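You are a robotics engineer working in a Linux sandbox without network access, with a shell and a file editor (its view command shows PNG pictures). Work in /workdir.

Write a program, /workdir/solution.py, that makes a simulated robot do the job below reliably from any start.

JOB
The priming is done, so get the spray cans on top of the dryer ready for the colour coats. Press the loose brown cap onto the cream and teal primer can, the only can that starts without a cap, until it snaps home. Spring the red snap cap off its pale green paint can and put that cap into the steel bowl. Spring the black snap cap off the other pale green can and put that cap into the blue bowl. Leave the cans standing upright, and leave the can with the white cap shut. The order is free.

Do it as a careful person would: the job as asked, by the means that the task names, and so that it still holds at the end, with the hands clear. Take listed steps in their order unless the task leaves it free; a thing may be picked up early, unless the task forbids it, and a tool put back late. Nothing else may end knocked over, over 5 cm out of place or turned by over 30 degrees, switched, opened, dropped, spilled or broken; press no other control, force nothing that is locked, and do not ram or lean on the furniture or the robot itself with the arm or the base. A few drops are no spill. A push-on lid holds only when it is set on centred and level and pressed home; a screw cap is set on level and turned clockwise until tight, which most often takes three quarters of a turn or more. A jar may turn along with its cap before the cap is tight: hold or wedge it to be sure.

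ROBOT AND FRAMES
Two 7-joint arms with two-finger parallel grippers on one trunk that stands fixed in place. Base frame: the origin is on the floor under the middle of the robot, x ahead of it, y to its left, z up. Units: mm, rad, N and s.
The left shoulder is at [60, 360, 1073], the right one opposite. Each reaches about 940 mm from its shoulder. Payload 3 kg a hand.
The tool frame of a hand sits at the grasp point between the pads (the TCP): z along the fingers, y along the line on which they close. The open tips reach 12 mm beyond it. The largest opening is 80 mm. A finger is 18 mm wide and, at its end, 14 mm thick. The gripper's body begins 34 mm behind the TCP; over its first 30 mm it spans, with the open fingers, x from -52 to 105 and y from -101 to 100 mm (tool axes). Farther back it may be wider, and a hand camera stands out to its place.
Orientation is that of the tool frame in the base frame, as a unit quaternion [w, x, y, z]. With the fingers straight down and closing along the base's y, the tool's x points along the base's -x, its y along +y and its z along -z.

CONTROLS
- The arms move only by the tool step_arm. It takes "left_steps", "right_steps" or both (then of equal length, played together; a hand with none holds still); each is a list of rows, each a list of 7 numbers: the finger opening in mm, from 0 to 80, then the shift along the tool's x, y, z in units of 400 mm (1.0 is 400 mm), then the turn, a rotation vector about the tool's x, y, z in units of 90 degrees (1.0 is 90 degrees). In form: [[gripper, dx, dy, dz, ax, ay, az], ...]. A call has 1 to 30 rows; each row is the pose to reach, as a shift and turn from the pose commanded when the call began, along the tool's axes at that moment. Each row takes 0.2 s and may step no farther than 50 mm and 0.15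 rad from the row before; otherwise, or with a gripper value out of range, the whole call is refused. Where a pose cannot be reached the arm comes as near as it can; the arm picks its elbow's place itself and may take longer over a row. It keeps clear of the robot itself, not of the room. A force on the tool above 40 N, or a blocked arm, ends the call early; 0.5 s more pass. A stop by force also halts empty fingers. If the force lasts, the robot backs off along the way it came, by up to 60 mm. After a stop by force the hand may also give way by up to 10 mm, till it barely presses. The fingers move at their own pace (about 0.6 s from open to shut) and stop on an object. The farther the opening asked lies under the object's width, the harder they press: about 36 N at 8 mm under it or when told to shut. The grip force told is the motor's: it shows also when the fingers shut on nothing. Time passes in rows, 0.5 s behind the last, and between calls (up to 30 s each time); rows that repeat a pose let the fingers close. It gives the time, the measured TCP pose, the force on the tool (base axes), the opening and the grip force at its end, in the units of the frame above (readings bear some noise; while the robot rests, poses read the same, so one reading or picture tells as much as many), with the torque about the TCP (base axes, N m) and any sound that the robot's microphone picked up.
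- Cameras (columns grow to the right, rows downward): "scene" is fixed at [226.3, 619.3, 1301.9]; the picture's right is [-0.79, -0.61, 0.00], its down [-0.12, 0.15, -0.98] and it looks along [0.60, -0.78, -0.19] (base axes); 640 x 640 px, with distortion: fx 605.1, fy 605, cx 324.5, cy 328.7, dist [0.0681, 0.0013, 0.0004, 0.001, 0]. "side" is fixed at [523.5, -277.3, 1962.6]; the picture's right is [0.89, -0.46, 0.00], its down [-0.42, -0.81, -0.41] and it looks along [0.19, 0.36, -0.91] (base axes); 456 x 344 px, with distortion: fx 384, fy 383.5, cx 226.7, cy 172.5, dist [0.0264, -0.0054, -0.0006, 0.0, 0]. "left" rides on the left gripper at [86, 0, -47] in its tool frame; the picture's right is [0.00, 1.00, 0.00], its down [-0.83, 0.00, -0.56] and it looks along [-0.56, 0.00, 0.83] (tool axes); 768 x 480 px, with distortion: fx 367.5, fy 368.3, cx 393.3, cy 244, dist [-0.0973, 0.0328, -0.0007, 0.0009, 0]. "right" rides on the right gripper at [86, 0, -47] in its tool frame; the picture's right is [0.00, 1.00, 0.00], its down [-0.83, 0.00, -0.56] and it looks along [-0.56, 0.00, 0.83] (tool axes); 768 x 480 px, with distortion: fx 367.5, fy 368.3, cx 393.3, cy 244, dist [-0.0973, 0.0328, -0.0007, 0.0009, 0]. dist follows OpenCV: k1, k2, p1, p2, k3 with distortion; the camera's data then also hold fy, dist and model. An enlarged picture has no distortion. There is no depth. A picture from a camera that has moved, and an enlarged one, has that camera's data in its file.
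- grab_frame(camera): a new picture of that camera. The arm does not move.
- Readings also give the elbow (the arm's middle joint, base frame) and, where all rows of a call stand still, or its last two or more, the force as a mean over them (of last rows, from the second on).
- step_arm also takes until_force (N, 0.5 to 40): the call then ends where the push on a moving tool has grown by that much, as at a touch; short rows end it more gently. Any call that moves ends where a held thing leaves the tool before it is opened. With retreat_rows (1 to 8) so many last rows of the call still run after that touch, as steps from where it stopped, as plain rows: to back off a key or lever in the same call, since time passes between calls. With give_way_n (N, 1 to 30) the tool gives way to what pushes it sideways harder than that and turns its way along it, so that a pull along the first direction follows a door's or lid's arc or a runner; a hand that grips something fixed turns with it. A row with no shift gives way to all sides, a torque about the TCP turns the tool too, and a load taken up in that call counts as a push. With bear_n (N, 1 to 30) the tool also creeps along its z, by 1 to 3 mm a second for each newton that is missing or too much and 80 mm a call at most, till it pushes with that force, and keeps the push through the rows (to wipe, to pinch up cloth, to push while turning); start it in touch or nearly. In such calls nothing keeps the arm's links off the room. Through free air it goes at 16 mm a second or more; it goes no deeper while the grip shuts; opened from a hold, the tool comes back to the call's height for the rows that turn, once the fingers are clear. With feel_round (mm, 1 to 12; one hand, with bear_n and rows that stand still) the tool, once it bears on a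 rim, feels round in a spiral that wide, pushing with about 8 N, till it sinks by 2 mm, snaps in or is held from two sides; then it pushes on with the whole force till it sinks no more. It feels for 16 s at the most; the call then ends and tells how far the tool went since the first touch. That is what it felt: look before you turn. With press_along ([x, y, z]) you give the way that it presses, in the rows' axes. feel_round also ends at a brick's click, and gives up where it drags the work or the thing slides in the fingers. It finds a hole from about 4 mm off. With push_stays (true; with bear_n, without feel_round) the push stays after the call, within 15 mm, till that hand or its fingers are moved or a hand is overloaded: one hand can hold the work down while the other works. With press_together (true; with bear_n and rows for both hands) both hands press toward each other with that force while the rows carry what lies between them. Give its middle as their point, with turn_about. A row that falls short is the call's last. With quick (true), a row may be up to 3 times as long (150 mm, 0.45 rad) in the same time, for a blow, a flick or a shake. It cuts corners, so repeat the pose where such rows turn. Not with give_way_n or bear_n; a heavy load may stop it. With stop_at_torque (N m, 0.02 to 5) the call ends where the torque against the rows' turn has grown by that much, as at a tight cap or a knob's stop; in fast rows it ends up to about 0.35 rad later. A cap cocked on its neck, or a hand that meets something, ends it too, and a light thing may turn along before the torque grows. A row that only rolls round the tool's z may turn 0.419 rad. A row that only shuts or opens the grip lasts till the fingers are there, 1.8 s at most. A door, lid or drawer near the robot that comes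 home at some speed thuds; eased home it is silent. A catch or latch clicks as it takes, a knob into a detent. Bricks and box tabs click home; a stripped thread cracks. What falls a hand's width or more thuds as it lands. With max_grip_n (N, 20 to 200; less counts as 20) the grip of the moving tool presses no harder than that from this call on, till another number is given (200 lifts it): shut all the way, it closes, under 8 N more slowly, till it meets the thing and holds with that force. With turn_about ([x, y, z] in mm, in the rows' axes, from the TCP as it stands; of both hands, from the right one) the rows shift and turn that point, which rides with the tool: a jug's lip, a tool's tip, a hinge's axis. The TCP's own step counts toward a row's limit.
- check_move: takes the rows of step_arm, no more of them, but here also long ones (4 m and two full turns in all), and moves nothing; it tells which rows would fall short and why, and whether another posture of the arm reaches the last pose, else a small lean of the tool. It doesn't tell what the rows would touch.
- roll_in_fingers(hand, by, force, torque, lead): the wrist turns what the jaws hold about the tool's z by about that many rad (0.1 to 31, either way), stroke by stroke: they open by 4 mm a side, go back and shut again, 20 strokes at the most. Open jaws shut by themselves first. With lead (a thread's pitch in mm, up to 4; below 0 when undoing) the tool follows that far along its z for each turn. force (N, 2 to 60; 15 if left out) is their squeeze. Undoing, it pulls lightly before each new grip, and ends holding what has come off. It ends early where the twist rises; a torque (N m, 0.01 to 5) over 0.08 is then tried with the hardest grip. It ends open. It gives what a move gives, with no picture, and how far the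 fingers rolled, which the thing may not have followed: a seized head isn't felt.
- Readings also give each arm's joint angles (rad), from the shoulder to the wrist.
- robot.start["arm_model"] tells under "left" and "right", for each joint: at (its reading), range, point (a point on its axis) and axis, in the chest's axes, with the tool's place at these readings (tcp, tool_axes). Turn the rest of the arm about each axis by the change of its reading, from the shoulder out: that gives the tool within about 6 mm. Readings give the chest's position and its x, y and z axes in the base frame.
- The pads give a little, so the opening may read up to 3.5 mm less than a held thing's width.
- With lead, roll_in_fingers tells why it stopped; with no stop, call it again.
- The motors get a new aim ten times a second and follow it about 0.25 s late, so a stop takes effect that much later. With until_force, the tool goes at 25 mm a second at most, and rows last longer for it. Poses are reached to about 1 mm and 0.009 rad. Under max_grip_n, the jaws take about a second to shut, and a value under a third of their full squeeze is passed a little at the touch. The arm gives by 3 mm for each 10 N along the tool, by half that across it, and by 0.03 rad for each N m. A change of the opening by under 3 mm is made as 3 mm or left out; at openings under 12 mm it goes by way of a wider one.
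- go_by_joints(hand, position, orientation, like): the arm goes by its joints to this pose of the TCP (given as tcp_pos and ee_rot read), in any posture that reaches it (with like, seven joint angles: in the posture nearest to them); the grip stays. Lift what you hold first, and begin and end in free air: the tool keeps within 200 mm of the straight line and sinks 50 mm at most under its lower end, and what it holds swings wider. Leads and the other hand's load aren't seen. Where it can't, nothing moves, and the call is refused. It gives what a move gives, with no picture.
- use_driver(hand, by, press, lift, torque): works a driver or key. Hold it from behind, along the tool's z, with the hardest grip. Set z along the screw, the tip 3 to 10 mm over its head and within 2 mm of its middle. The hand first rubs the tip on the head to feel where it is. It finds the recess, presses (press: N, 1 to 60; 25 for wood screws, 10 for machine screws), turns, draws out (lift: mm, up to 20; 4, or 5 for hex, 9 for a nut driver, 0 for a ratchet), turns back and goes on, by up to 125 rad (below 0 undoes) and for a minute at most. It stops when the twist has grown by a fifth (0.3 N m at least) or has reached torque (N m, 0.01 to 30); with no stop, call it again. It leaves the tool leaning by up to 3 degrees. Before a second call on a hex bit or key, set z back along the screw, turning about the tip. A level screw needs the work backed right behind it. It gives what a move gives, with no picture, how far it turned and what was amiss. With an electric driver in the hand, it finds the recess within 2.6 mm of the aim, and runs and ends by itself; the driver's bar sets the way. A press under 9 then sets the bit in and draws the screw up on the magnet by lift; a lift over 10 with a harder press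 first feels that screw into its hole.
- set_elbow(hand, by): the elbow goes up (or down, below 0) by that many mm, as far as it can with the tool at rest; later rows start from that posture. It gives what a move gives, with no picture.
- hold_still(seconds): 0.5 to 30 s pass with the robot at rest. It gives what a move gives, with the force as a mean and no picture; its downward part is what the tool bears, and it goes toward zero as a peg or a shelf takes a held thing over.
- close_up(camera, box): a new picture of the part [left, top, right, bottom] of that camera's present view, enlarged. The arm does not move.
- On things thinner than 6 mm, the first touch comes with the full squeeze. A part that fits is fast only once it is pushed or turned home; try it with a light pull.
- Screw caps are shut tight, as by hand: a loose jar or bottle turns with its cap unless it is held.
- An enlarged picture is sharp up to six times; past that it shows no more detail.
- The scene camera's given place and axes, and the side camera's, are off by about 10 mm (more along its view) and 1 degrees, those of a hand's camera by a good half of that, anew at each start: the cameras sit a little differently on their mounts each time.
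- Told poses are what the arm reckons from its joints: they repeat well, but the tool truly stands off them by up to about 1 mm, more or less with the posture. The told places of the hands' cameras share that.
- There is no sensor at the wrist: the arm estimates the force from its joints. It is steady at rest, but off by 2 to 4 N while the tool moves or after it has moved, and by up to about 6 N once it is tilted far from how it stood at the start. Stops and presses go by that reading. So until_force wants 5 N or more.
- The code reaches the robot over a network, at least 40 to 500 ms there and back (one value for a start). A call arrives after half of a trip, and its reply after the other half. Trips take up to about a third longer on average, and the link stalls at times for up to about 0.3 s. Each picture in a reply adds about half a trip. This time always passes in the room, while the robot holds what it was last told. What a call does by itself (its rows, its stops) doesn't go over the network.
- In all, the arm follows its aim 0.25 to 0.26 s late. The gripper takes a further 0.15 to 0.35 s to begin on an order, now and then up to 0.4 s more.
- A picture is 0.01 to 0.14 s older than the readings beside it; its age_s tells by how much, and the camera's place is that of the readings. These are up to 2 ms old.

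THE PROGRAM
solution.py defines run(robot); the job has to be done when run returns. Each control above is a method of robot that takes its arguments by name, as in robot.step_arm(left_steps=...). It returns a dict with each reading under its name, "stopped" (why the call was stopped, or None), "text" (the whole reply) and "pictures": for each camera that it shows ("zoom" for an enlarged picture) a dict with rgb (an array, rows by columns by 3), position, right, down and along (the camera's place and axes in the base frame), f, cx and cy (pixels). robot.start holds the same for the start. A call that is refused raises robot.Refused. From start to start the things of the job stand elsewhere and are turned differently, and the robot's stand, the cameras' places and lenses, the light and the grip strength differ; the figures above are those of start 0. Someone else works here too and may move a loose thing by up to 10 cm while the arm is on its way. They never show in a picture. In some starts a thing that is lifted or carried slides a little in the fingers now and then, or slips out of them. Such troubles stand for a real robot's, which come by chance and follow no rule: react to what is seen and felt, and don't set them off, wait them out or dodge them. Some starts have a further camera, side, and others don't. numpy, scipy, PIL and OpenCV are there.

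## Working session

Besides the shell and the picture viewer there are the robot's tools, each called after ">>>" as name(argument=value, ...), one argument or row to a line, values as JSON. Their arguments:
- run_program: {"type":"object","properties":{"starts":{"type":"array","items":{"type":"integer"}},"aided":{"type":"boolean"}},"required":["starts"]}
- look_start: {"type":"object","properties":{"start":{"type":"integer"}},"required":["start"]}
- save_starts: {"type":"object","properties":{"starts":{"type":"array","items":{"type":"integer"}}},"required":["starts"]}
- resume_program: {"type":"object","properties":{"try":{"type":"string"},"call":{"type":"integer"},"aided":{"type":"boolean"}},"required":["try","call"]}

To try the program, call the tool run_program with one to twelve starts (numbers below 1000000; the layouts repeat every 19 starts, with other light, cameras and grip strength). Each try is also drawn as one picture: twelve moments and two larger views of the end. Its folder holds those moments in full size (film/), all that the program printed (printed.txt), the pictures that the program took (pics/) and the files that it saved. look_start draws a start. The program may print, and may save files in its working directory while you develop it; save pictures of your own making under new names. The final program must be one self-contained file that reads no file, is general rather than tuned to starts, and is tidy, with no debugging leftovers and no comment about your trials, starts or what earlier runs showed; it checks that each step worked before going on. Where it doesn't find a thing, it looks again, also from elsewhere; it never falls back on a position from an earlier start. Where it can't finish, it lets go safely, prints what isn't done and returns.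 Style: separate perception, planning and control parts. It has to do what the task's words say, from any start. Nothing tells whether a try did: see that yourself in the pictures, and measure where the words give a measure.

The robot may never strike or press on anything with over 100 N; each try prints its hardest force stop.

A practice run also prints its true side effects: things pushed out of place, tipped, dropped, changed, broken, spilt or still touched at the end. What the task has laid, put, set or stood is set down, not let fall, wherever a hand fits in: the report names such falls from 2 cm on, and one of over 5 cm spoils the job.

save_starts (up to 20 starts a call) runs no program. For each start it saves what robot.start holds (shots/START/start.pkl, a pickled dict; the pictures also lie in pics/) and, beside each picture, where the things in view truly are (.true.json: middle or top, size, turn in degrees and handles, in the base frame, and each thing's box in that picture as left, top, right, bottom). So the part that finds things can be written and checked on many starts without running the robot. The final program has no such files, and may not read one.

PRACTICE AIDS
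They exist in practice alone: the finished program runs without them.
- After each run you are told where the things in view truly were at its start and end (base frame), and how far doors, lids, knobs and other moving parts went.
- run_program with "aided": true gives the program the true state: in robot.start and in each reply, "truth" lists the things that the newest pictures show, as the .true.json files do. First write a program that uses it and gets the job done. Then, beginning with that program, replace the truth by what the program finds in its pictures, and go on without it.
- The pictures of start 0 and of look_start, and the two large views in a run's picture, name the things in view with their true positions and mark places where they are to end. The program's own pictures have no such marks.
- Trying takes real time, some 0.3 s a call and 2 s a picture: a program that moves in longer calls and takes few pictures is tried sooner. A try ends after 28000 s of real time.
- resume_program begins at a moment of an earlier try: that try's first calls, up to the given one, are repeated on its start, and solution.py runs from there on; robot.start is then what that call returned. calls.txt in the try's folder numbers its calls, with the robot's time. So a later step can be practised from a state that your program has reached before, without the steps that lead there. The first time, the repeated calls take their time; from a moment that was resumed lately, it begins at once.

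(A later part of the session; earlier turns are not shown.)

```bash
cd /workdir && sed -n 345,680p dev/src/c_plan.py
```

```text
def side_grips(arm, world, name):
    """Level grips round a can's body, with the camera above."""
    xy = world.cans[name]

    def poses(yaw, dip, height):
        places = above(xy, 0) + height[:, None] * UP - CAN_AHEAD * heading(yaw)
        return places, tool_axes(yaw, np.pi / 2 - dip), -BEFORE_CAN * heading(yaw), -20 * dip
    bearing = arm.bearing(xy)
    return Family(f"the {name} can's side", (bearing - 1.8, 0.0, 75.0), (bearing + 1.8, 0.1, SHOULDER[name] - 20),
                  poses, cans=(name,))


def cap_drops(title, xy, floor, grasp=None, urge=15.0):
    """Poses that stand a held cap near xy on a floor of that height or, if need be, just short of it."""
    def poses(yaw, tilt, x, y, short):
        held = grasp or usual_grasp(tilt.clip(-STEEPEST_GRIP, STEEPEST_GRIP))
        lean = abs(wrap(tilt - np.arctan2(held.axis[..., 0], -held.axis[..., 2])))
        off = 24 * np.stack([x, y, 0 * x], -1) / np.maximum(1, np.hypot(x, y))[:, None]
        height = CAP_HEIGHT / 2 * abs(np.cos(lean)) + CAP_RADIUS * np.sin(lean) + short.clip(0)
        axes = tool_axes(yaw, tilt)
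        places = above(xy, floor) + off + height[:, None] * UP - turn(axes, held.middle)
        fall = 0.9 * short.clip(0) + 5 * (height - CAP_HEIGHT / 2 - 17).clip(0)
        return places, axes, OVER_BOWL * UP, -0.15 * norm(off) - urge * lean - fall - 4 * abs(tilt - 0.2)
    return Family(title, (-np.pi, -0.9, -1.0, -1.0, -10.0), (np.pi, 0.95, 1.0, 1.0, 14.0), poses)


def cap_presses(world, name, grasp=None):
    """Poses that have a held cap level on its can."""
    def poses(yaw, tilt):
        axes = tool_axes(yaw, tilt)
        places = world.seat(name).middle - turn(axes, (grasp or usual_grasp(tilt)).middle)
        return places, axes, OVER_CAP * UP, -3 * abs(tilt - 0.25)
    tilts = (grasp.tilt, grasp.tilt) if grasp else (-0.2, STEEPEST_GRIP)
    return Family(f"the {name} can's top", (-np.pi, tilts[0]), (np.pi, tilts[1]), poses, cans=(name,))


def deliveries(world, name, grasp=None):
    """Poses that have a cap at its goal. With no grasp given, each has the grasp that suits it."""
    if name in BOWL_FOR:
        return cap_drops(f"the {BOWL_FOR[name]} bowl", world.bowls[BOWL_FOR[name]], BOWL_FLOOR, grasp)
    return cap_presses(world, name, grasp)


def waiting_places(world, tilt):
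    """Poses aloft over the dryer, for a hand that carries a cap."""
    def poses(x, y, height, yaw, swing):
        places = world.dryer.to_base(np.stack([x, y, TOP + height], -1))
        return places, tool_axes(yaw, swing), UP, -0.1 * height - 10 * abs(swing - tilt)
    return Family("a place to wait", (*FLAT_AREA[0], 290.0, -np.pi, -0.5), (*FLAT_AREA[1], 400.0, np.pi, 0.9), poses,
                  enough=60.0)


# Where the left camera looks at the dryer from (x, y, height over the top), and by how much it is rolled.
LOOKOUTS = [(-170, 650, 520, 0.0), (-80, 400, 540, 0.45), (110, 540, 500, -0.35), (-40, 470, 400, -0.1)]
CAMERA_PLACE, CAMERA_SLANT = np.array([86.0, 0.0, -47.0]), 0.594


def lookouts(arm, dryer, number):
    """Poses from which a hand's camera sees the whole top. The first is where an idle hand stays."""
    x, y, height, roll = LOOKOUTS[number]
    middle = np.array([DRYER_DEPTH / 2, DRYER_WIDTH / 2, TOP])
    wanted = np.array([x, middle[1] - arm.side * (y - middle[1]), TOP + height])

    def poses(*off):
        off = np.stack(off, -1)
        eyes = dryer.to_base(wanted + off)
        gaze = dryer.to_base(middle) - eyes
        slant = np.arctan2(norm(gaze[:, :2]), -gaze[:, 2])
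        axes = tool_axes(np.arctan2(-gaze[:, 1], -gaze[:, 0]) + arm.side * roll, CAMERA_SLANT - slant - 0.1)
        return eyes - axes @ CAMERA_PLACE, axes, UP, -0.15 * norm(off)
    return Family(f"lookout {number}", (-100.0, -80.0, -60.0), (60.0, 80.0, 60.0), poses, enough=45.0)


def is_free_path(world, name, goals, passing=6.0):
    """Whether a can gets to these places in a straight line without coming too close to anything."""
    room = world.without([name]).room(np.linspace(world.cans[name], goals, 12)) - CAN_RADIUS
    return (room >= np.minimum(room[0] - 1, passing)).all(0)


def spots_for_can(world, name):
    """The places near a can to which it can be carried in a straight line, nearest first."""
    offsets = np.mgrid[-180:181:12, -180:181:12].reshape(2, -1).T.astype(float)
    spots = world.cans[name] + offsets[np.argsort(norm(offsets))]
    room = world.without([name]).room(spots) - CAN_RADIUS
    flat = depth_in_flat_area(world, np.column_stack([spots, 0 * room]))
    return spots[is_free_path(world, name, spots, 15.0) & (room >= min(room[0], 25)) & (flat >= min(flat[0], 0))]


def spot_for_cap(world):
    """A free place on the top that both hands reach."""
    own = np.mgrid[FLAT_AREA[0, 0]:FLAT_AREA[1, 0]:15, FLAT_AREA[0, 1]:FLAT_AREA[1, 1]:15, 0:1].reshape(3, -1).T
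    spots = world.dryer.to_base(own)[:, :2]
    return spots[(np.minimum(world.room(spots), 130) - 0.2 * norm(spots - [550, 0])).argmax()]


def moving_cost(length):
    return 0.06 * length + 4 * (length > 0)


def clear_the_way(reach, world, cans, capped, spot_cost):
    """For each of these cans the nearest place where it is out of the reach's way; and what is left of its merit."""
    middles, radii = reach.swept()
    low = middles[:, 2] - radii < TOP + 260
    moves, merit = {}, reach.merit
    for can in cans:
        spots = spots_for_can(world.moved(moves), can)
        gaps = np.min([cylinder_distance(middles[low], spots[:, None], radius, height) - radii[low]
                       for radius, height in can_cylinders(can, can in capped)], (0, 2))
        lengths = norm(spots - world.cans[can])
        costs = gap_merit(reach.gap, 24) - gap_merit(gaps, min(reach.gap, 24)) + moving_cost(lengths)
        best = (costs + spot_cost(can, spots)).argmin()
        merit -= costs[best]
        if lengths[best] > 0:
            moves[can] = spots[best]
    return moves, merit - sum(spot_cost(can, xy) for can, xy in world.moved(moves).cans.items())


def attempts(function, argument_lists):
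    """The results of those calls that meet no trouble."""
    for arguments in argument_lists:
        try:
            yield function(*arguments)
        except Trouble:
            continue


def best_of(options):
    return max(options, key=lambda option: option.merit, default=None)


@dataclass
class Plan:
    """How to get on with a cap: where cans have to go first, and which arm then takes it at which tilt."""
    name: str
    moves: dict
    arm: Arm
    tilt: float
    merit: float
    to_goal: bool = True       # if not, that arm only puts the cap down, to be picked up again


class Planner:
    """Searches for postures by random draws. What did well for a family is drawn again in later searches,
    and postures near one with which an arm got stuck are shunned."""

    def __init__(self, arms):
        self.arms = arms
        self.rng = np.random.default_rng(0)
        self.favourites = {}
        self.shunned = []

    def other(self, arm):
        return self.arms[arm is self.arms[0]]

    def remember(self, family, reaches):
        for reach in reaches:
            self.favourites.setdefault((reach.arm.name, family.title), []).append(reach.values)

    def reaches(self, space, family):
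        """Good postures for a family of poses, best first."""
        arm, space = space.arm, family.near(space)
        low, high = np.append(family.low, arm.limits[6, 0]), np.append(family.high, arm.limits[6, 1])
        parents = self.favourites.get((arm.name, family.title), [])[-100:]
        found = self._try(space, family, self.rng.uniform(low, high, (30000, len(low))))
        found += self._try(space, family, np.clip(parents, low, high)) if parents else []
        for spread in (0.06, 0.02):
            parents = np.array([reach.values for reach in distinct(found, 12, 0.25)])
            if len(parents):
                values = parents[self.rng.integers(len(parents), size=2000)]
                values += self.rng.normal(0, spread, values.shape) * (high - low)
                found += self._try(space, family, values.clip(low, high))
        found = distinct([reach for reach in found if reach.gap >= LEAST_GAP], 80, 0.1)
        self.remember(family, distinct(found, 5, 0.5))
        return found

    def _try(self, space, family, values):
        arm = space.arm
        places, axes, backs, likings = family.poses(*values[:, :-1].T)
        backs, likings = np.broadcast_to(backs, places.shape), np.broadcast_to(likings, len(places))
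        q, index = arm.inverse(places, axes, values[:, -1])
        likings = likings[index] - sum(40 * (1 - norm(q - bad.posture) / 1.5).clip(0)
                                       for bad in self.shunned if bad.arm is arm)
        drawn = np.argsort(self.rng.normal(0, 10, len(q)) - posture_merit(arm, q, 0) - likings)[:600]
        if not len(drawn):
            return []
        best = drawn[np.argsort(-posture_merit(arm, q[drawn], space.gap(q[drawn]), family.enough) - likings[drawn])[:160]]
        ways, sound = arm.slide(q[best], backs[index[best]])
        sound = np.flatnonzero(sound[:, -1])[:50]
        ways, best = ways[sound], best[sound]
        gaps = space.gap(ways).min(1)
        merits = posture_merit(arm, ways, gaps[:, None], family.enough).min(1) + likings[best]
        return [Reach(arm, *fields) for fields in zip(ways, values[index[best]], gaps, merits)]

    def rise(self, space, entry):
        """The postures of a straight way from an entry to where the arm may swing freely, or None."""
        arm = space.arm
        homeward = -heading(arm.bearing(arm.pose(entry)[0]))
        aims = UP + self.rng.uniform(-0.3, 1.5, (24, 1)) * homeward + self.rng.normal(0, 0.3, (24, 3))
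        aims[0] = UP
        ways, sound = arm.slide(np.tile(entry, (len(aims), 1)), 360 * aims / norm(aims)[:, None])
        gaps = space.gap(ways)
        least = np.minimum.accumulate(gaps, 1)
        fit = sound & (least >= LEAST_GAP) & (replace(space, aloft=True).gap(ways) >= AMPLE_GAP)
        passed = np.arange(ways.shape[1])
        merit = posture_merit(arm, ways, least) - 0.4 * passed + 0.3 * np.minimum(gaps, 40).cumsum(1) / (passed + 1)
        way, length = np.unravel_index(np.where(fit, merit, -np.inf).argmax(), fit.shape)
        return ways[way, :length + 1] if fit.any() else None

    def _with_rise(self, space, family, reaches):
        for reach in distinct(reaches, 8, 0.25):
            reach.rise = self.rise(space, reach.entry)
            if reach.rise is not None:
                self.remember(family, [reach])
                return reach
        raise Trouble(f"the {space.arm.name} hand has no way to {family.title}")

    def reach(self, space, family):
        return self._with_rise(space, family, self.reaches(space, family))

    def posture_aloft(self, space, family):
        reaches = self.reaches(replace(space, aloft=True), family)
        if not reaches:
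            raise Trouble(f"the {space.arm.name} hand has no way to {family.title}")
        return reaches[0].posture

    def hold(self, holder, name, top_grips):
        """The side grip on a can that leaves most room for the other hand on its cap, and that hand's grip."""
        puller = Space(self.other(holder.arm), holder.world)
        grips = side_grips(holder.arm, holder.world, name)
        holds, pulls = self.reaches(holder, grips), self.reaches(puller, top_grips)
        if not pulls:
            raise Trouble(f"the {puller.arm.name} hand has no way to {top_grips.title}")
        pull_balls = puller.arm.balls(np.array([pull.way[[0, -1]] for pull in pulls]))
        pull_merits = np.array([pull.merit for pull in pulls])
        for hold in holds:
            between = balls_gap(*pull_balls, *holder.arm.balls(hold.posture)).min(1) - ARM_TO_ARM
            hold.merit += (pull_merits + gap_merit(between)).max()
        hold = self._with_rise(holder, grips, holds)
        return hold, self.reach(replace(puller, other=holder.arm.balls(hold.posture)), top_grips)

    def can_move(self, space, name, goal):
        """The side grip with which a can is best carried to goal, and from which the hand gets away there."""
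        arm, grips = space.arm, side_grips(space.arm, space.world, name)
        reaches = self.reaches(space, grips)
        if reaches:
            carry = np.append(goal - space.world.cans[name], 0)
            carries, carried = arm.slide(np.array([reach.posture for reach in reaches]), carry)
            backs, backed = arm.slide(carries[:, -1], -BEFORE_CAN * heading(np.array([r.values[0] for r in reaches])))
            passed = np.hstack([carries, backs])
            gaps = grips.near(space).gap(passed)
            merits = np.minimum(posture_merit(arm, passed, gaps).min(1), [reach.merit for reach in reaches])
            sound = carried[:, -1] & backed[:, -1] & (gaps.min(1) >= LEAST_GAP)
            there = replace(space, world=space.world.moved({name: goal}))
            for k in [k for k in np.argsort(-merits) if sound[k]][:16:2]:
                if self.rise(there, backs[k, -1]) is not None:
                    return self._with_rise(space, grips, [replace(reaches[k], merit=merits[k])])
        raise Trouble(f"the {arm.name} hand cannot move the {name} can")

    def best_can_move(self, world, name, goal):
        best = best_of(attempts(self.can_move, [(Space(arm, world), name, goal) for arm in self.arms]))
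        if best is None:
            raise Trouble(f"no hand can move the {name} can")
        return best

    def _ways_through(self, name, arm, family, world, then, spot_cost=lambda can, spots: 0.0):
        """Plans for a family of poses in the world as it will then be, with cans moved if they stand in the way."""
        then = then.without(family.cans)
        movable = [can for can in ("red", "black", "primer") if can in then.cans]
        plans = []
        for cans in [[]] + [[can] for can in movable] + [movable]:
            options = []
            for reach in distinct(self.reaches(Space(arm, then.without(cans)), family), 8, 0.25):
                moves, merit = clear_the_way(reach, world, cans, then.capped, spot_cost)
                options += [Plan(name, moves, arm, reach.values[1], merit)] if moves or not cans else []
            plans += [best_of(options)] if options else []
            if not cans and plans and plans[0].merit > 15:
                break
        return plans

    def _rehearse(self, plan, world, urge):
        """The plan with the tilt and the merit that come out when all its moves and grips are worked through."""
        eases, cost = [], 0.0
        for can, goal in plan.moves.items():
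            eases.append(self.best_can_move(world, can, goal).merit)
            cost += moving_cost(norm(goal - world.cans[can]))
            world = world.moved({can: goal})
        grips = cap_grips(world, plan.name, plan.tilt, urge)
        if world.is_to_spring(plan.name):
            hold, grip = self.hold(Space(self.other(plan.arm), world), plan.name, grips)
            eases.append(hold.ease)
        else:
            grip = self.reach(Space(plan.arm, world), grips)
        grasp = world.cap(plan.name).seen_from(*plan.arm.pose(grip.posture))
        merit = plan.merit
        if plan.to_goal:
            space = Space(plan.arm, world.without(caps=[plan.name]), grasp=grasp)
            merit = self.reach(space, deliveries(world, plan.name, grasp)).merit - cost
        return replace(plan, tilt=grasp.tilt, merit=merit - sum(max(0.0, 16 - ease) for ease in eases + [grip.ease]))

    def _best_rehearsed(self, plans, world, best=None):
        for plan in sorted(plans, key=lambda plan: -plan.merit)[:8]:
            for urge in (60.0, 8.0):
                if plan.merit < (best.merit + 3 if best else -60):
                    return best
                best = best_of([*attempts(self._rehearse, [(plan, world, urge)]), *filter(None, [best])])
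        return best

    def plan(self, world, name):
        """The best plan for bringing a cap to its bowl or onto its can, or at least off its can."""
        plans = []
        for arm in self.arms:
            def too_far(can, spots):
                beyond = (norm(spots - self.other(arm).shoulder[:2]) - HOLD_REACH).clip(0)
                return 0.5 * beyond if can == name and world.is_to_spring(name) else 0.0
            plans += self._ways_through(name, arm, deliveries(world, name), world, world.without(caps=[name]), too_far)
        first, best = best_of(plans), self._best_rehearsed(plans, world)
        if first and (best is None or best.merit < first.merit - 15):
            plans = []
            for arm in self.arms:
                holds = world.is_to_spring(name)
                family = side_grips(arm, world, name) if holds else cap_grips(world, name, first.tilt, 3.0)
                for way in self._ways_through(name, arm, family, world, world):
                    merit = first.merit - max(0.0, 24 - way.merit)
                    taker = self.other(arm) if holds else arm
                    plans += [Plan(name, way.moves, taker, first.tilt, merit),
                              Plan(name, way.moves, taker, 0.2, merit - 12, to_goal=False)]
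            best = self._best_rehearsed(plans, world, best)
        if best is None:
            raise Trouble(f"there is no way to get on with the {name} can's cap")
        return best
```

>>> run_program(
  starts=[43,44,45,46,47,48,49,50],
  aided=true,
)

```text
start 43: the program ran to its end; ended at 753 s after 338 calls; force stops 0; side effects: red paint tipped; black paint/cap on the floor; red paint was pushed out of place; picture: runs/016_start43/film.png
truly, at the start (base frame, mm): primer can middle [712.0, 182.0, 1007.0], turned -84.0 degrees; red paint can middle [599.0, -89.0, 1023.0], turned 112.0 degrees; red paint can cap middle [599.0, -89.0, 1116.0], turned 112.0 degrees; dog food bowl middle [925.0, -227.0, 935.0], turned 50.0 degrees; black paint can middle [753.0, -139.0, 1007.0], turned 92.0 degrees; black paint can cap middle [753.0, -139.0, 1084.0], turned 92.0 degrees; dog water bowl middle [836.0, 9.0, 938.0], turned -81.0 degrees; fabric rinse bottle cap middle [585.0, 520.0, 1146.0], turned -48.0 degrees; stain spray trigger middle [701.0, 550.0, 1150.0], turned to -0.0 degrees (shut 0.0, open 20.0); fabric rinse bottle middle [585.0, 520.0, 1069.0], turned -48.0 degrees; primer can cap middle [610.0, 210.0, 934.0], turned 0.0 degrees; stain spray middle [690.0, 520.0, 1083.0], turned -110.0 degrees; white pressing cloth middle [736.0, 398.0, 995.0], its own corners [[705.0, 239.0, 937.0], [802.0, 389.0, 970.0], [815.0, 544.0, 971.0], [594.0, 466.0, 971.0]], 51% lying open; bleach jug middle [859.0, 379.0, 1090.0], turned -55.0 degrees; laundry detergent jug middle [655.0, 644.0, 1114.0], turned -48.0 degrees; seal conditioner can cap middle [940.0, 200.0, 1091.0], turned 0.0 degrees
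truly, at the end (base frame, mm): primer can middle [712.0, 182.0, 1007.0], turned -84.0 degrees; red paint can middle [660.0, -142.0, 942.0], turned 35.0 degrees; red paint can cap middle [904.0, -239.0, 938.0], turned 46.0 degrees; dog food bowl middle [925.0, -227.0, 935.0], turned 50.0 degrees; black paint can middle [754.0, -140.0, 1007.0], turned 92.0 degrees; black paint can cap middle [353.0, -293.0, 37.0], turned -90.0 degrees; dog water bowl middle [836.0, 9.0, 938.0], turned -81.0 degrees
truly, parts that move: stain spray trigger turns from 0 (shut) to 20 (open) degrees: -0 at the start, -0 to -0 on the way, -0 at the end; dryer door turns from 0 (shut) to 130 (open) degrees: 0 at the start, 0 to 0 on the way, 0 at the end; dryer heat dial turns from 0 (shut) to 100 (open) degrees: 50 at the start, 50 to 50 on the way, 50 at the end; dryer timer turns from 0 (shut) to 150 (open) degrees: 0 at the start, 0 to 0 on the way, 0 at the end; dryer start button slides from 0 (shut) to 4 (open) mm: -0 at the start, -0 to -0 on the way, -0 at the end; washer start button slides from 0 (shut) to 4 (open) mm: -0 at the start, -0 to -0 on the way, -0 at the end; washer power button slides from 0 (shut) to 4 (open) mm: -0 at the start, -0 to -0 on the way, -0 at the end
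  carry_out 77 red right -0.50 m-1
  carry_out 231 black right -0.26 m-2
  move_can 231 red [-12.  48.]
Trouble: the left arm found no free path.
  carry_out 417 primer left 0.25 m30
  move_can 490 red [ 10. -50.]
    228 right ['heard: thud']
    238 take_stock misses {('cap', 'black'), ('can', 'red')}
    238 OFF ('can', 'red') [598.5 -89.1 910. ] [660.0, -142.0, 942.0]
    248 take_stock misses {('cap', 'black'), ('can', 'red')}
    248 OFF ('can', 'red') [598.5 -89.1 910. ] [660.0, -142.0, 942.0]
    260 take_stock misses {('cap', 'black'), ('can', 'red')}
    260 OFF ('can', 'red') [598.5 -89.1 910. ] [660.0, -142.0, 942.0]
    268 take_stock misses {('cap', 'black'), ('can', 'red')}
    268 OFF ('can', 'red') [598.5 -89.1 910. ] [660.0, -142.0, 942.0]
    272 take_stock misses {('cap', 'black'), ('can', 'red')}
    272 OFF ('can', 'red') [598.5 -89.1 910. ] [660.0, -142.0, 942.0]
    283 take_stock misses {('cap', 'black'), ('can', 'red')}
    283 OFF ('can', 'red') [598.5 -89.1 910. ] [660.0, -142.0, 942.0]
    295 take_stock misses {('cap', 'black'), ('can', 'red')}
    295 OFF ('can', 'red') [598.5 -89.1 910. ] [660.0, -142.0, 942.0]
    303 take_stock misses {('cap', 'black'), ('can', 'red')}
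    303 OFF ('can', 'red') [598.5 -89.1 910. ] [660.0, -142.0, 942.0]
    307 take_stock misses {('cap', 'black'), ('can', 'red')}
    307 OFF ('can', 'red') [598.5 -89.1 910. ] [660.0, -142.0, 942.0]
    317 take_stock misses {('cap', 'black'), ('can', 'red')}
    317 OFF ('can', 'red') [598.5 -89.1 910. ] [660.0, -142.0, 942.0]
    330 take_stock misses {('cap', 'black'), ('can', 'red')}
    330 OFF ('can', 'red') [598.5 -89.1 910. ] [660.0, -142.0, 942.0]
    338 take_stock misses {('cap', 'black'), ('can', 'red')}
    338 OFF ('can', 'red') [598.5 -89.1 910. ] [660.0, -142.0, 942.0]
Not done: the black cap is not in the blue bowl.
cpu 214

start 44: the program ran to its end; ended at 1607 s after 649 calls; force stops 0; side effects: none; picture: runs/016_start44/film.png
truly, at the start (base frame, mm): primer can middle [679.0, 146.0, 1007.0], turned -73.0 degrees; red paint can middle [648.0, -109.0, 1023.0], turned -162.0 degrees; red paint can cap middle [648.0, -109.0, 1116.0], turned -162.0 degrees; dog food bowl middle [862.0, -200.0, 935.0], turned -88.0 degrees; black paint can middle [577.0, 72.0, 1007.0], turned 133.0 degrees; black paint can cap middle [577.0, 72.0, 1084.0], turned 133.0 degrees; dog water bowl middle [923.0, 35.0, 938.0], turned 83.0 degrees; fabric rinse bottle cap middle [535.0, 520.0, 1146.0], turned -48.0 degrees; seal conditioner can cap middle [890.0, 200.0, 1091.0], turned 0.0 degrees; bleach jug middle [809.0, 379.0, 1090.0], turned -55.0 degrees; white pressing cloth middle [686.0, 398.0, 995.0], its own corners [[655.0, 239.0, 937.0], [752.0, 389.0, 970.0], [765.0, 544.0, 971.0], [544.0, 466.0, 971.0]], 51% lying open; primer can cap middle [560.0, 210.0, 934.0], turned 0.0 degrees; stain spray middle [640.0, 520.0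, 1083.0], turned -110.0 degrees; fabric rinse bottle middle [535.0, 520.0, 1069.0], turned -48.0 degrees; seal conditioner can middle [890.0, 200.0, 1010.0], turned 0.0 degrees; softener bottle middle [935.0, 385.0, 1105.0], turned -60.0 degrees
truly, at the end (base frame, mm): primer can middle [679.0, 146.0, 1007.0], turned -73.0 degrees; red paint can middle [648.0, -110.0, 1023.0], turned -163.0 degrees; red paint can cap middle [857.0, -205.0, 938.0], turned -153.0 degrees; dog food bowl middle [862.0, -200.0, 935.0], turned -88.0 degrees; black paint can middle [577.0, 71.0, 1007.0], turned 132.0 degrees; black paint can cap middle [538.0, -53.0, 934.0], turned 61.0 degrees; dog water bowl middle [923.0, 35.0, 938.0], turned 83.0 degrees
truly, parts that move: dryer door turns from 0 (shut) to 130 (open) degrees: 0 at the start, 0 to 0 on the way, 0 at the end; dryer timer turns from 0 (shut) to 150 (open) degrees: 0 at the start, 0 to 0 on the way, 0 at the end; dryer heat dial turns from 0 (shut) to 100 (open) degrees: 50 at the start, 50 to 50 on the way, 50 at the end; dryer start button slides from 0 (shut) to 4 (open) mm: -0 at the start, -0 to -0 on the way, -0 at the end; washer start button slides from 0 (shut) to 4 (open) mm: -0 at the start, -0 to -0 on the way, -0 at the end; washer power button slides from 0 (shut) to 4 (open) mm: -0 at the start, -0 to -0 on the way, -0 at the end
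  carry_out 79 red right -0.31 m21
  carry_out 223 black right 0.20 m0 ASIDE
  carry_out 372 black right 0.20 m-1 ASIDE
    185 SLID black [-4.  -0.2  4.4] -0.01
  carry_out 466 black right 0.20 m-0 ASIDE
  carry_out 560 black right 0.20 m0 ASIDE
  carry_out 654 black left 0.20 m1 ASIDE
    289 SLID black [-3.9  1.8  6. ] -0.01
  carry_out 754 black left 0.20 m-0 ASIDE
    329 SLID black [-8.6  1.6  9. ] 0.0
  carry_out 854 black left 0.20 m0 ASIDE
  carry_out 983 black left 0.20 m0 ASIDE
  carry_out 1116 black left 0.20 m-1 ASIDE
  carry_out 1218 black left 0.20 m-0 ASIDE
  carry_out 1317 black left 0.20 m0 ASIDE
    562 SLID black [-3.8  1.5  2.5] 0.02
  carry_out 1418 black left 0.20 m-1 ASIDE
    599 SLID black [-3.3  1.7  4.7] 0.02
  carry_out 1515 black left 0.20 m-1 ASIDE
    636 SLID black [-4.5  1.5  6.1] 0.02
Not done: the black cap is not in the blue bowl; the brown cap is not snapped onto the primer can.
cpu 467

start 45: the program ran to its end; ended at 447 s after 273 calls; force stops 0; side effects: none; picture: runs/016_start45/film.png
truly, at the start (base frame, mm): primer can middle [841.0, 220.0, 1007.0], turned -73.0 degrees; red paint can middle [668.0, -1.0, 1023.0], turned -92.0 degrees; red paint can cap middle [668.0, -1.0, 1116.0], turned -92.0 degrees; dog food bowl middle [940.0, -159.0, 935.0], turned -81.0 degrees; black paint can middle [701.0, 149.0, 1007.0], turned -55.0 degrees; black paint can cap middle [701.0, 149.0, 1084.0], turned -55.0 degrees; dog water bowl middle [861.0, 70.0, 938.0], turned 5.0 degrees; fabric rinse bottle cap middle [635.0, 570.0, 1146.0], turned -48.0 degrees; primer can cap middle [660.0, 260.0, 934.0], turned 0.0 degrees; fabric rinse bottle middle [635.0, 570.0, 1069.0], turned -48.0 degrees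; stain spray trigger middle [751.0, 600.0, 1150.0], turned to -0.0 degrees (shut 0.0, open 20.0)
truly, at the end (base frame, mm): primer can middle [841.0, 220.0, 1007.0], turned -72.0 degrees; red paint can middle [668.0, -1.0, 1023.0], turned -92.0 degrees; red paint can cap middle [927.0, -162.0, 938.0], turned -136.0 degrees; dog food bowl middle [940.0, -159.0, 935.0], turned -81.0 degrees; black paint can middle [702.0, 148.0, 1007.0], turned -55.0 degrees; black paint can cap middle [851.0, 64.0, 938.0], turned 89.0 degrees; dog water bowl middle [861.0, 70.0, 938.0], turned 5.0 degrees
truly, parts that move: stain spray trigger turns from 0 (shut) to 20 (open) degrees: -0 at the start, -0 to -0 on the way, -0 at the end; dryer door turns from 0 (shut) to 130 (open) degrees: 0 at the start, 0 to 0 on the way, 0 at the end; dryer heat dial turns from 0 (shut) to 100 (open) degrees: 50 at the start, 50 to 50 on the way, 50 at the end; dryer start button slides from 0 (shut) to 4 (open) mm: -0 at the start, -0 to -0 on the way, -0 at the end; dryer timer turns from 0 (shut) to 150 (open) degrees: 0 at the start, 0 to 0 on the way, 0 at the end; washer start button slides from 0 (shut) to 4 (open) mm: -0 at the start, -0 to -0 on the way, -0 at the end; washer power button slides from 0 (shut) to 4 (open) mm: -0 at the start, -0 to -0 on the way, -0 at the end
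  carry_out 61 red right -0.57 m14
  carry_out 169 black left -0.49 m-0
  move_can 169 red [ 84. -84.]
  move_can 324 red [-87.  85.]
  carry_out 370 primer left 0.24 m20
Trouble: the left hand was stopped short.
The job is done.
cpu 60

start 46: the program ran to its end; ended at 497 s after 267 calls; force stops 0; side effects: none; picture: runs/016_start46/film.png
truly, at the start (base frame, mm): primer can middle [750.0, 166.0, 1007.0], turned 179.0 degrees; red paint can middle [568.0, -235.0, 1023.0], turned 12.0 degrees; red paint can cap middle [568.0, -235.0, 1116.0], turned 12.0 degrees; dog food bowl middle [858.0, -265.0, 935.0], turned -2.0 degrees; black paint can middle [625.0, 6.0, 1007.0], turned -99.0 degrees; black paint can cap middle [625.0, 6.0, 1084.0], turned -99.0 degrees; dog water bowl middle [921.0, -2.0, 938.0], turned -102.0 degrees; primer can cap middle [560.0, 210.0, 934.0], turned 0.0 degrees; fabric rinse bottle cap middle [535.0, 520.0, 1146.0], turned -48.0 degrees
truly, at the end (base frame, mm): primer can middle [750.0, 166.0, 1007.0], turned 179.0 degrees; red paint can middle [567.0, -237.0, 1023.0], turned 11.0 degrees; red paint can cap middle [857.0, -266.0, 938.0], turned 163.0 degrees; dog food bowl middle [858.0, -265.0, 935.0], turned -2.0 degrees; black paint can middle [625.0, 6.0, 1007.0], turned -99.0 degrees; black paint can cap middle [900.0, -14.0, 938.0], turned 130.0 degrees; dog water bowl middle [921.0, -2.0, 938.0], turned -102.0 degrees
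truly, parts that move: washer start button slides from 0 (shut) to 4 (open) mm: -0 at the start, -0 to -0 on the way, -0 at the end; dryer heat dial turns from 0 (shut) to 100 (open) degrees: 50 at the start, 50 to 50 on the way, 50 at the end; dryer start button slides from 0 (shut) to 4 (open) mm: -0 at the start, -0 to -0 on the way, -0 at the end; dryer timer turns from 0 (shut) to 150 (open) degrees: 0 at the start, 0 to 0 on the way, 0 at the end; dryer door turns from 0 (shut) to 130 (open) degrees: 0 at the start, 0 to 0 on the way, 0 at the end; washer power button slides from 0 (shut) to 4 (open) mm: -0 at the start, -0 to -0 on the way, -0 at the end; wash program dial turns from 0 (shut) to 200 (open) degrees: 50 at the start, 50 to 50 on the way, 50 at the end
  carry_out 78 red right 0.28 m23
  carry_out 210 black right -0.68 m-10
  move_can 210 black [-36.  48.]
  move_can 373 black [ 34. -46.]
  carry_out 424 primer left 0.25 m29
Trouble: the left hand was stopped short.
The job is done.
cpu 69

start 47: the program ran to its end; ended at 337 s after 216 calls; force stops 0; side effects: none; picture: runs/016_start47/film.png
truly, at the start (base frame, mm): primer can middle [634.0, 127.0, 1007.0], turned -36.0 degrees; red paint can middle [631.0, -261.0, 1023.0], turned -136.0 degrees; red paint can cap middle [631.0, -261.0, 1116.0], turned -136.0 degrees; dog food bowl middle [830.0, -143.0, 935.0], turned -138.0 degrees; black paint can middle [636.0, 10.0, 1007.0], turned 152.0 degrees; black paint can cap middle [636.0, 10.0, 1084.0], turned 152.0 degrees; dog water bowl middle [896.0, 103.0, 938.0], turned -88.0 degrees
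truly, at the end (base frame, mm): primer can middle [634.0, 127.0, 1007.0], turned -36.0 degrees; red paint can middle [631.0, -261.0, 1023.0], turned -136.0 degrees; red paint can cap middle [827.0, -142.0, 938.0], turned -31.0 degrees; dog food bowl middle [830.0, -143.0, 935.0], turned -138.0 degrees; black paint can middle [636.0, 10.0, 1007.0], turned 153.0 degrees; black paint can cap middle [885.0, 106.0, 938.0], turned -107.0 degrees; dog water bowl middle [896.0, 103.0, 938.0], turned -88.0 degrees; primer can cap middle [634.0, 127.0, 1084.0], turned 7.0 degrees
truly, parts that move: dryer heat dial turns from 0 (shut) to 100 (open) degrees: 50 at the start, 50 to 50 on the way, 50 at the end; dryer start button slides from 0 (shut) to 4 (open) mm: -0 at the start, -0 to -0 on the way, -0 at the end; dryer timer turns from 0 (shut) to 150 (open) degrees: 0 at the start, 0 to 0 on the way, 0 at the end; dryer door turns from 0 (shut) to 130 (open) degrees: 0 at the start, 0 to 0 on the way, 0 at the end; washer start button slides from 0 (shut) to 4 (open) mm: -0 at the start, -0 to -0 on the way, -0 at the end; washer power button slides from 0 (shut) to 4 (open) mm: -0 at the start, -0 to -0 on the way, -0 at the end
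  carry_out 60 red right -0.43 m14
  carry_out 175 black left -0.43 m13
  carry_out 281 primer left 0.26 m29
The job is done.
cpu 51

start 48: the program ran to its end; ended at 375 s after 231 calls; force stops 0; side effects: none; picture: runs/016_start48/film.png
truly, at the start (base frame, mm): primer can middle [700.0, 179.0, 1007.0], turned 24.0 degrees; red paint can middle [504.0, -229.0, 1023.0], turned -176.0 degrees; red paint can cap middle [504.0, -229.0, 1116.0], turned -176.0 degrees; dog food bowl middle [705.0, -221.0, 935.0], turned 147.0 degrees; black paint can middle [537.0, 85.0, 1007.0], turned -130.0 degrees; black paint can cap middle [537.0, 85.0, 1084.0], turned -130.0 degrees; dog water bowl middle [881.0, 53.0, 938.0], turned 176.0 degrees; fabric rinse bottle cap middle [485.0, 520.0, 1146.0], turned -48.0 degrees; primer can cap middle [510.0, 210.0, 934.0], turned 0.0 degrees; stain spray trigger middle [601.0, 550.0, 1150.0], turned to -0.0 degrees (shut 0.0, open 20.0); white pressing cloth middle [636.0, 398.0, 995.0], its own corners [[605.0, 239.0, 937.0], [702.0, 389.0, 970.0], [715.0, 544.0, 971.0], [494.0, 466.0, 971.0]], 51% lying open; fabric rinse bottle middle [485.0, 520.0, 1069.0], turned -48.0 degrees
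truly, at the end (base frame, mm): primer can middle [700.0, 179.0, 1007.0], turned 24.0 degrees; red paint can middle [504.0, -230.0, 1023.0], turned -176.0 degrees; red paint can cap middle [710.0, -228.0, 938.0], turned -77.0 degrees; dog food bowl middle [705.0, -221.0, 935.0], turned 147.0 degrees; black paint can middle [536.0, 84.0, 1007.0], turned -130.0 degrees; black paint can cap middle [863.0, 42.0, 938.0], turned 90.0 degrees; dog water bowl middle [881.0, 53.0, 938.0], turned 176.0 degrees; fabric rinse bottle cap middle [485.0, 520.0, 1146.0], turned -48.0 degrees
truly, parts that move: stain spray trigger turns from 0 (shut) to 20 (open) degrees: -0 at the start, -0 to -0 on the way, -0 at the end; dryer door turns from 0 (shut) to 130 (open) degrees: 0 at the start, 0 to 0 on the way, 0 at the end; dryer heat dial turns from 0 (shut) to 100 (open) degrees: 50 at the start, 50 to 50 on the way, 50 at the end; dryer start button slides from 0 (shut) to 4 (open) mm: -0 at the start, -0 to -0 on the way, -0 at the end; dryer timer turns from 0 (shut) to 150 (open) degrees: 0 at the start, 0 to 0 on the way, 0 at the end; washer start button slides from 0 (shut) to 4 (open) mm: -0 at the start, -0 to -0 on the way, -0 at the end; washer power button slides from 0 (shut) to 4 (open) mm: -0 at the start, -0 to -0 on the way, -0 at the end
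  carry_out 82 red right 0.12 m25
    98 SLID red [ 1.7 -0.2  3.6] -0.07
  carry_out 195 black right -0.61 m6
  carry_out 310 primer left 0.26 m27
The job is done.
cpu 52

start 49: the program ran to its end; ended at 529 s after 320 calls; force stops 0; side effects: none; picture: runs/016_start49/film.png
truly, at the start (base frame, mm): primer can middle [710.0, 67.0, 1007.0], turned -48.0 degrees; red paint can middle [727.0, -309.0, 1023.0], turned -74.0 degrees; red paint can cap middle [727.0, -309.0, 1116.0], turned -74.0 degrees; dog food bowl middle [931.0, -252.0, 935.0], turned -92.0 degrees; black paint can middle [664.0, -87.0, 1007.0], turned -10.0 degrees; black paint can cap middle [664.0, -87.0, 1084.0], turned -10.0 degrees; dog water bowl middle [874.0, -6.0, 938.0], turned 167.0 degrees; fabric rinse bottle cap middle [635.0, 470.0, 1146.0], turned -48.0 degrees; stain spray trigger middle [751.0, 500.0, 1150.0], turned to -0.0 degrees (shut 0.0, open 20.0); fabric rinse bottle middle [635.0, 470.0, 1069.0], turned -48.0 degrees; primer can cap middle [660.0, 160.0, 934.0], turned 0.0 degrees; stain spray middle [740.0, 470.0, 1083.0], turned -110.0 degrees; white pressing cloth middle [786.0, 348.0, 995.0], its own corners [[755.0, 189.0, 937.0], [852.0, 339.0, 970.0], [865.0, 494.0, 971.0], [644.0, 416.0, 971.0]], 51% lying open; bleach jug middle [909.0, 329.0, 1090.0], turned -55.0 degrees; laundry detergent jug middle [705.0, 594.0, 1114.0], turned -48.0 degrees; seal conditioner can cap middle [990.0, 150.0, 1091.0], turned 0.0 degrees
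truly, at the end (base frame, mm): primer can middle [710.0, 67.0, 1007.0], turned -47.0 degrees; red paint can middle [727.0, -309.0, 1023.0], turned -75.0 degrees; red paint can cap middle [918.0, -253.0, 938.0], turned 110.0 degrees; dog food bowl middle [931.0, -252.0, 935.0], turned -92.0 degrees; black paint can middle [664.0, -87.0, 1007.0], turned -10.0 degrees; black paint can cap middle [861.0, -14.0, 938.0], turned -143.0 degrees; dog water bowl middle [874.0, -6.0, 938.0], turned 167.0 degrees
truly, parts that move: stain spray trigger turns from 0 (shut) to 20 (open) degrees: -0 at the start, -0 to -0 on the way, -0 at the end; dryer heat dial turns from 0 (shut) to 100 (open) degrees: 50 at the start, 50 to 50 on the way, 50 at the end; dryer start button slides from 0 (shut) to 4 (open) mm: -0 at the start, -0 to -0 on the way, -0 at the end; dryer door turns from 0 (shut) to 130 (open) degrees: 0 at the start, 0 to 0 on the way, 0 at the end; dryer timer turns from 0 (shut) to 150 (open) degrees: 0 at the start, 0 to 0 on the way, 0 at the end; washer start button slides from 0 (shut) to 4 (open) mm: -0 at the start, -0 to -0 on the way, -0 at the end; washer power button slides from 0 (shut) to 4 (open) mm: -0 at the start, -0 to -0 on the way, -0 at the end
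  carry_out 61 red right -0.45 m9
  move_can 61 red [-84.  24.]
  move_can 219 red [ 85. -24.]
  carry_out 266 black right -0.47 m3
  move_can 266 black [-24. -84.]
  move_can 413 black [22. 83.]
  carry_out 457 primer left 0.22 m26
The job is done.
cpu 62

start 50: the program ran to its end; ended at 441 s after 250 calls; force stops 0; side effects: none; picture: runs/016_start50/film.png
truly, at the start (base frame, mm): primer can middle [807.0, 162.0, 1007.0], turned -112.0 degrees; red paint can middle [623.0, -52.0, 1023.0], turned -109.0 degrees; red paint can cap middle [623.0, -52.0, 1116.0], turned -109.0 degrees; dog food bowl middle [964.0, -270.0, 935.0], turned -44.0 degrees; black paint can middle [622.0, 109.0, 1007.0], turned 142.0 degrees; black paint can cap middle [622.0, 109.0, 1084.0], turned 142.0 degrees; dog water bowl middle [831.0, -45.0, 938.0], turned 85.0 degrees; fabric rinse bottle cap middle [585.0, 520.0, 1146.0], turned -48.0 degrees; stain spray trigger middle [701.0, 550.0, 1150.0], turned to -0.0 degrees (shut 0.0, open 20.0); primer can cap middle [610.0, 210.0, 934.0], turned 0.0 degrees; fabric rinse bottle middle [585.0, 520.0, 1069.0], turned -48.0 degrees
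truly, at the end (base frame, mm): primer can middle [807.0, 161.0, 1007.0], turned -112.0 degrees; red paint can middle [622.0, -51.0, 1023.0], turned -110.0 degrees; red paint can cap middle [946.0, -268.0, 938.0], turned 173.0 degrees; dog food bowl middle [964.0, -270.0, 935.0], turned -44.0 degrees; black paint can middle [623.0, 110.0, 1007.0], turned 142.0 degrees; black paint can cap middle [829.0, -58.0, 938.0], turned 104.0 degrees; dog water bowl middle [831.0, -45.0, 938.0], turned 85.0 degrees
truly, parts that move: stain spray trigger turns from 0 (shut) to 20 (open) degrees: -0 at the start, -0 to -0 on the way, -0 at the end; washer start button slides from 0 (shut) to 4 (open) mm: -0 at the start, -0 to -0 on the way, -0 at the end; washer power button slides from 0 (shut) to 4 (open) mm: -0 at the start, -0 to -0 on the way, -0 at the end; dryer heat dial turns from 0 (shut) to 100 (open) degrees: 50 at the start, 50 to 50 on the way, 50 at the end; dryer timer turns from 0 (shut) to 150 (open) degrees: 0 at the start, 0 to 0 on the way, 0 at the end; dryer start button slides from 0 (shut) to 4 (open) mm: -0 at the start, -0 to -0 on the way, -0 at the end; dryer door turns from 0 (shut) to 130 (open) degrees: 0 at the start, 0 to 0 on the way, 0 at the end
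  carry_out 63 black right -0.65 m14
  carry_out 174 red right -0.59 m10
  carry_out 279 primer left 0.29 m19
  move_can 279 black [ 72. -60.]
  move_can 394 black [-70.  58.]
The job is done.
cpu 60
```

```bash
cd /workdir && grep -n "" runs/016_start43/log.txt | awk -F: '{ $1=""; print }' | sed -e 's/  *\[(.primer can.*//' | awk '{ if ($1 ~ /^[0-9]+$/) n=$1; if (n>=150 && n<=232) print }' | grep -v "^ # follow" | cut -c1-170
```

```text
 150 352.1 step_arm right [755.0, -139.9, 1095.4] F [-0.4, -0.1, 3.0] w 80.0 0.0   
 151 354.5 step_arm right [754.7, -139.5, 1095.7] F [-0.7, -0.4, 2.7] w 64.1 38.1   
 152 356.0 step_arm right [755.1, -139.6, 1097.2] F [-0.5, -0.3, -4.4] w 64.1 38.2   
 153 357.5 step_arm right [755.3, -139.6, 1100.1] F [-0.9, -0.2, -9.4] w 64.1 37.8   
 154 359.0 step_arm right [755.5, -139.5, 1102.5] F [-0.7, -0.2, -13.2] w 64.1 37.4   
 155 360.6 step_arm right [755.2, -140.1, 1112.5] F [-3.1, -1.1, 2.1] w 64.1 37.4  ['heard  pop'] 
 156 362.4 step_arm right [754.2, -139.8, 1161.5] F [-2.1, -1.7, -0.8] w 64.1 38.0   
 157 364.7 step_arm right [743.9, -136.7, 1245.9] F [-2.1, -1.4, -1.2] w 64.1 37.7   
 158 367.0 step_arm left [750.3, -141.4, 995.2] F [0.5, 0.9, 1.9] w 80.0 0.0   
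 159 369.8 step_arm left [667.1, -175.5, 996.0] F [0.4, -0.1, 1.8] w 80.0 0.1   
 160 371.6 go_by_joints right [700.1, -65.7, 1236.2] F [0.2, -2.1, 0.3] w 64.1 37.8   
 161 373.2 go_by_joints right [647.7, 1.6, 1231.8] F [-0.8, -1.8, 1.6] w 64.1 37.6   
 162 377.4 step_arm left [665.2, -176.7, 1219.7] F [0.0, 0.8, 2.0] w 80.0 0.1   
 163 403.2 go_by_joints right [529.2, -147.9, 1359.5] F [-0.4, -0.4, 2.6] w 64.1 38.1   
 164 406.0 go_by_joints right [359.6, -307.2, 1413.9] F [-1.9, -1.0, 1.4] w 64.1 38.1   
 165 408.0 go_by_joints left [652.7, -24.6, 1305.2] F [0.4, 0.5, 2.7] w 80.0 0.0   
 166 410.5 go_by_joints left [583.9, 107.8, 1356.4] F [-1.1, -0.5, 2.1] w 80.0 0.0   
 167 412.3 go_by_joints left [478.0, 195.2, 1387.2] F [-1.0, -0.7, 0.4] w 80.0 0.0   
 168 414.2 go_by_joints left [360.3, 227.4, 1413.4] F [0.7, -1.1, 0.2] w 80.0 0.0   
 170 415.6 grab_frame left [360.6, 227.1, 1413.4] F [0.6, -1.3, 0.0] w 80.0 0.0
 172 417.4 grab_frame right [359.6, -307.3, 1413.9] F [0.7, 0.3, 1.5] w 64.1 38.2
 # take_stock set() {'redn'  [588.4, -39.2], 'blackn'  [754.7, -139.3], 'primern'  [712.5, 182.3], 'whiten'  [941.7, 201.2], 'bluew'  [837.2, 9.7], 'steelw'  [927.0, -226
 # carry_out 417 primer left 0.25 m30
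 173 422.3 go_by_joints left [446.0, 206.7, 1354.2] F [-0.7, -0.1, -0.6] w 80.0 0.1   
 174 424.3 go_by_joints left [518.2, 186.3, 1278.7] F [0.3, -0.1, 0.1] w 80.0 0.0   
 175 426.1 go_by_joints left [572.8, 161.5, 1189.4] F [-1.2, -1.5, 2.2] w 80.0 0.1   
 177 427.5 grab_frame left [572.6, 161.7, 1189.8] F [-0.6, -0.9, 2.3] w 80.0 0.1
 179 429.3 grab_frame right [359.6, -307.2, 1413.9] F [-1.3, -0.4, 1.2] w 64.1 38.6
 180 433.9 step_arm left [611.1, 210.2, 1012.4] F [1.3, -0.2, 0.9] w 80.0 0.1   
 182 435.3 grab_frame left [611.0, 210.1, 1012.6] F [1.3, -0.3, 1.2] w 80.0 0.0
 183 437.2 step_arm left [610.2, 209.3, 1011.6] F [0.8, -0.9, 1.1] w 80.0 0.0   
 184 440.9 step_arm left [610.4, 208.2, 946.0] F [-0.4, -0.1, 1.8] w 80.0 0.1   
 185 443.3 step_arm left [610.4, 208.6, 945.7] F [-0.3, 0.1, 1.4] w 63.2 37.8   
 186 445.6 step_arm left [610.9, 209.3, 1012.1] F [0.9, 0.5, 1.1] w 63.2 37.3   
 187 449.8 step_arm left [564.0, 163.2, 1223.8] F [-0.2, -0.8, 0.4] w 63.2 37.9   
 188 452.2 go_by_joints left [687.3, 180.6, 1248.9] F [-0.8, -0.6, 1.4] w 63.2 38.3   
 190 453.6 grab_frame left [687.2, 180.6, 1248.9] F [-0.7, -0.4, 1.0] w 63.2 38.1
 192 455.4 grab_frame right [359.6, -307.3, 1413.9] F [-0.6, -0.6, 0.1] w 64.1 38.0
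 193 458.7 step_arm left [712.2, 181.6, 1161.2] F [0.1, 0.5, 0.0] w 63.2 37.6   
 195 460.0 grab_frame left [712.2, 181.5, 1161.3] F [0.0, 0.3, 0.1] w 63.2 38.3
 196 461.9 step_arm left [712.4, 183.0, 1162.4] F [0.5, 0.4, 1.4] w 63.2 38.3   
 197 465.2 step_arm left [712.3, 182.6, 1104.2] F [-0.7, -1.1, 1.2] w 63.2 38.7   
 198 466.6 step_arm left [712.0, 182.4, 1101.4] F [0.3, -0.6, 1.0] w 63.2 38.0   
 199 468.1 step_arm left [712.1, 182.2, 1098.1] F [0.5, -1.1, 0.0] w 63.2 37.5   
 200 469.6 step_arm left [712.0, 182.1, 1097.8] F [0.5, -0.4, 2.7] w 63.2 38.0   
 201 471.0 step_arm left [712.0, 181.9, 1097.6] F [0.2, 0.0, 7.3] w 63.2 38.0   
 202 472.5 step_arm left [711.8, 181.8, 1097.4] F [-0.4, 0.3, 12.0] w 63.2 37.8   
 203 473.8 step_arm left [711.7, 181.8, 1097.1] F [-0.7, 1.2, 16.8] w 63.2 38.0   
 204 475.3 step_arm left [711.7, 181.4, 1096.2] F [-0.8, 0.3, 21.2] w 63.2 38.0  ['heard  snap'] 
 205 476.9 step_arm left [711.7, 181.4, 1096.2] F [0.5, -0.9, 12.0] w 63.2 37.9   
 206 479.4 step_arm left [711.7, 181.3, 1096.2] F [1.6, 0.8, 1.3] w 80.0 0.1   
 207 481.6 step_arm left [712.1, 184.3, 1155.4] F [0.1, 0.3, 0.0] w 80.0 0.0   
 208 483.4 step_arm left [675.7, 175.3, 1189.7] F [-0.5, -0.3, -0.2] w 80.0 0.0   
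 209 486.0 go_by_joints left [585.2, 196.3, 1297.9] F [0.0, -0.5, 0.9] w 80.0 0.1   
 210 487.7 go_by_joints left [476.6, 214.4, 1372.8] F [0.5, -0.5, -0.3] w 80.0 0.0   
 211 489.5 go_by_joints left [359.7, 227.3, 1414.4] F [1.3, 0.3, -0.9] w 80.0 0.0   
 # move_can 490 red [ 10. -50.]
 212 493.5 go_by_joints right [474.4, -257.6, 1348.1] F [-1.5, 0.0, 2.3] w 64.1 38.5   
 213 495.3 go_by_joints right [553.2, -125.1, 1293.7] F [-0.5, -2.7, 1.3] w 64.1 37.7   
 214 497.0 go_by_joints right [544.2, 85.5, 1226.5] F [-3.2, -2.1, 0.0] w 64.1 38.1   
 216 498.5 grab_frame left [360.8, 226.9, 1414.2] F [-0.3, -0.3, 1.5] w 80.0 0.1
 218 500.3 grab_frame right [544.3, 85.4, 1226.6] F [-3.1, -2.3, -0.1] w 64.1 38.1
 219 504.7 step_arm right [525.1, 29.1, 1065.9] F [-3.7, -2.6, 2.2] w 64.1 38.1   
 221 506.1 grab_frame right [525.1, 29.2, 1066.2] F [-3.8, -2.7, 2.1] w 64.1 38.0
 222 508.1 step_arm right [524.3, 28.8, 1066.3] F [-3.5, -2.5, 1.3] w 64.1 37.3   
 223 512.7 step_arm right [586.4, -36.6, 1066.1] F [-5.1, -0.3, 3.2] w 64.1 37.5   
 224 514.7 step_arm right [586.3, -36.6, 1066.1] F [-5.0, -0.4, 3.1] w 64.1 37.8   
 225 516.1 step_arm right [586.1, -36.8, 1074.3] F [-2.8, -0.5, 0.2] w 64.1 38.0   
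 226 519.0 step_arm right [596.8, -86.9, 1074.2] F [-2.7, -0.8, 1.8] w 64.1 38.3   
 227 521.1 step_arm right [596.5, -86.9, 1064.7] F [-2.3, -0.5, 2.3] w 64.1 37.9   
 228 523.4 step_arm right [596.5, -87.0, 1064.7] F [-2.2, -0.5, 2.5] w 80.0 0.1  ['heard  thud'] 
 229 526.2 step_arm right [534.1, -21.3, 1065.1] F [-2.5, -3.0, 1.5] w 80.0 0.1   
 230 528.8 step_arm right [454.8, -50.7, 1122.5] F [-1.7, -1.6, 1.5] w 80.0 0.1   
 231 530.7 go_by_joints right [399.7, -110.0, 1130.7] F [-3.4, 0.0, 2.8] w 80.0 0.0   
 232 532.2 go_by_joints right [331.9, -143.2, 1132.9] F [-0.1, 0.2, 1.5] w 80.0 0.0   
```

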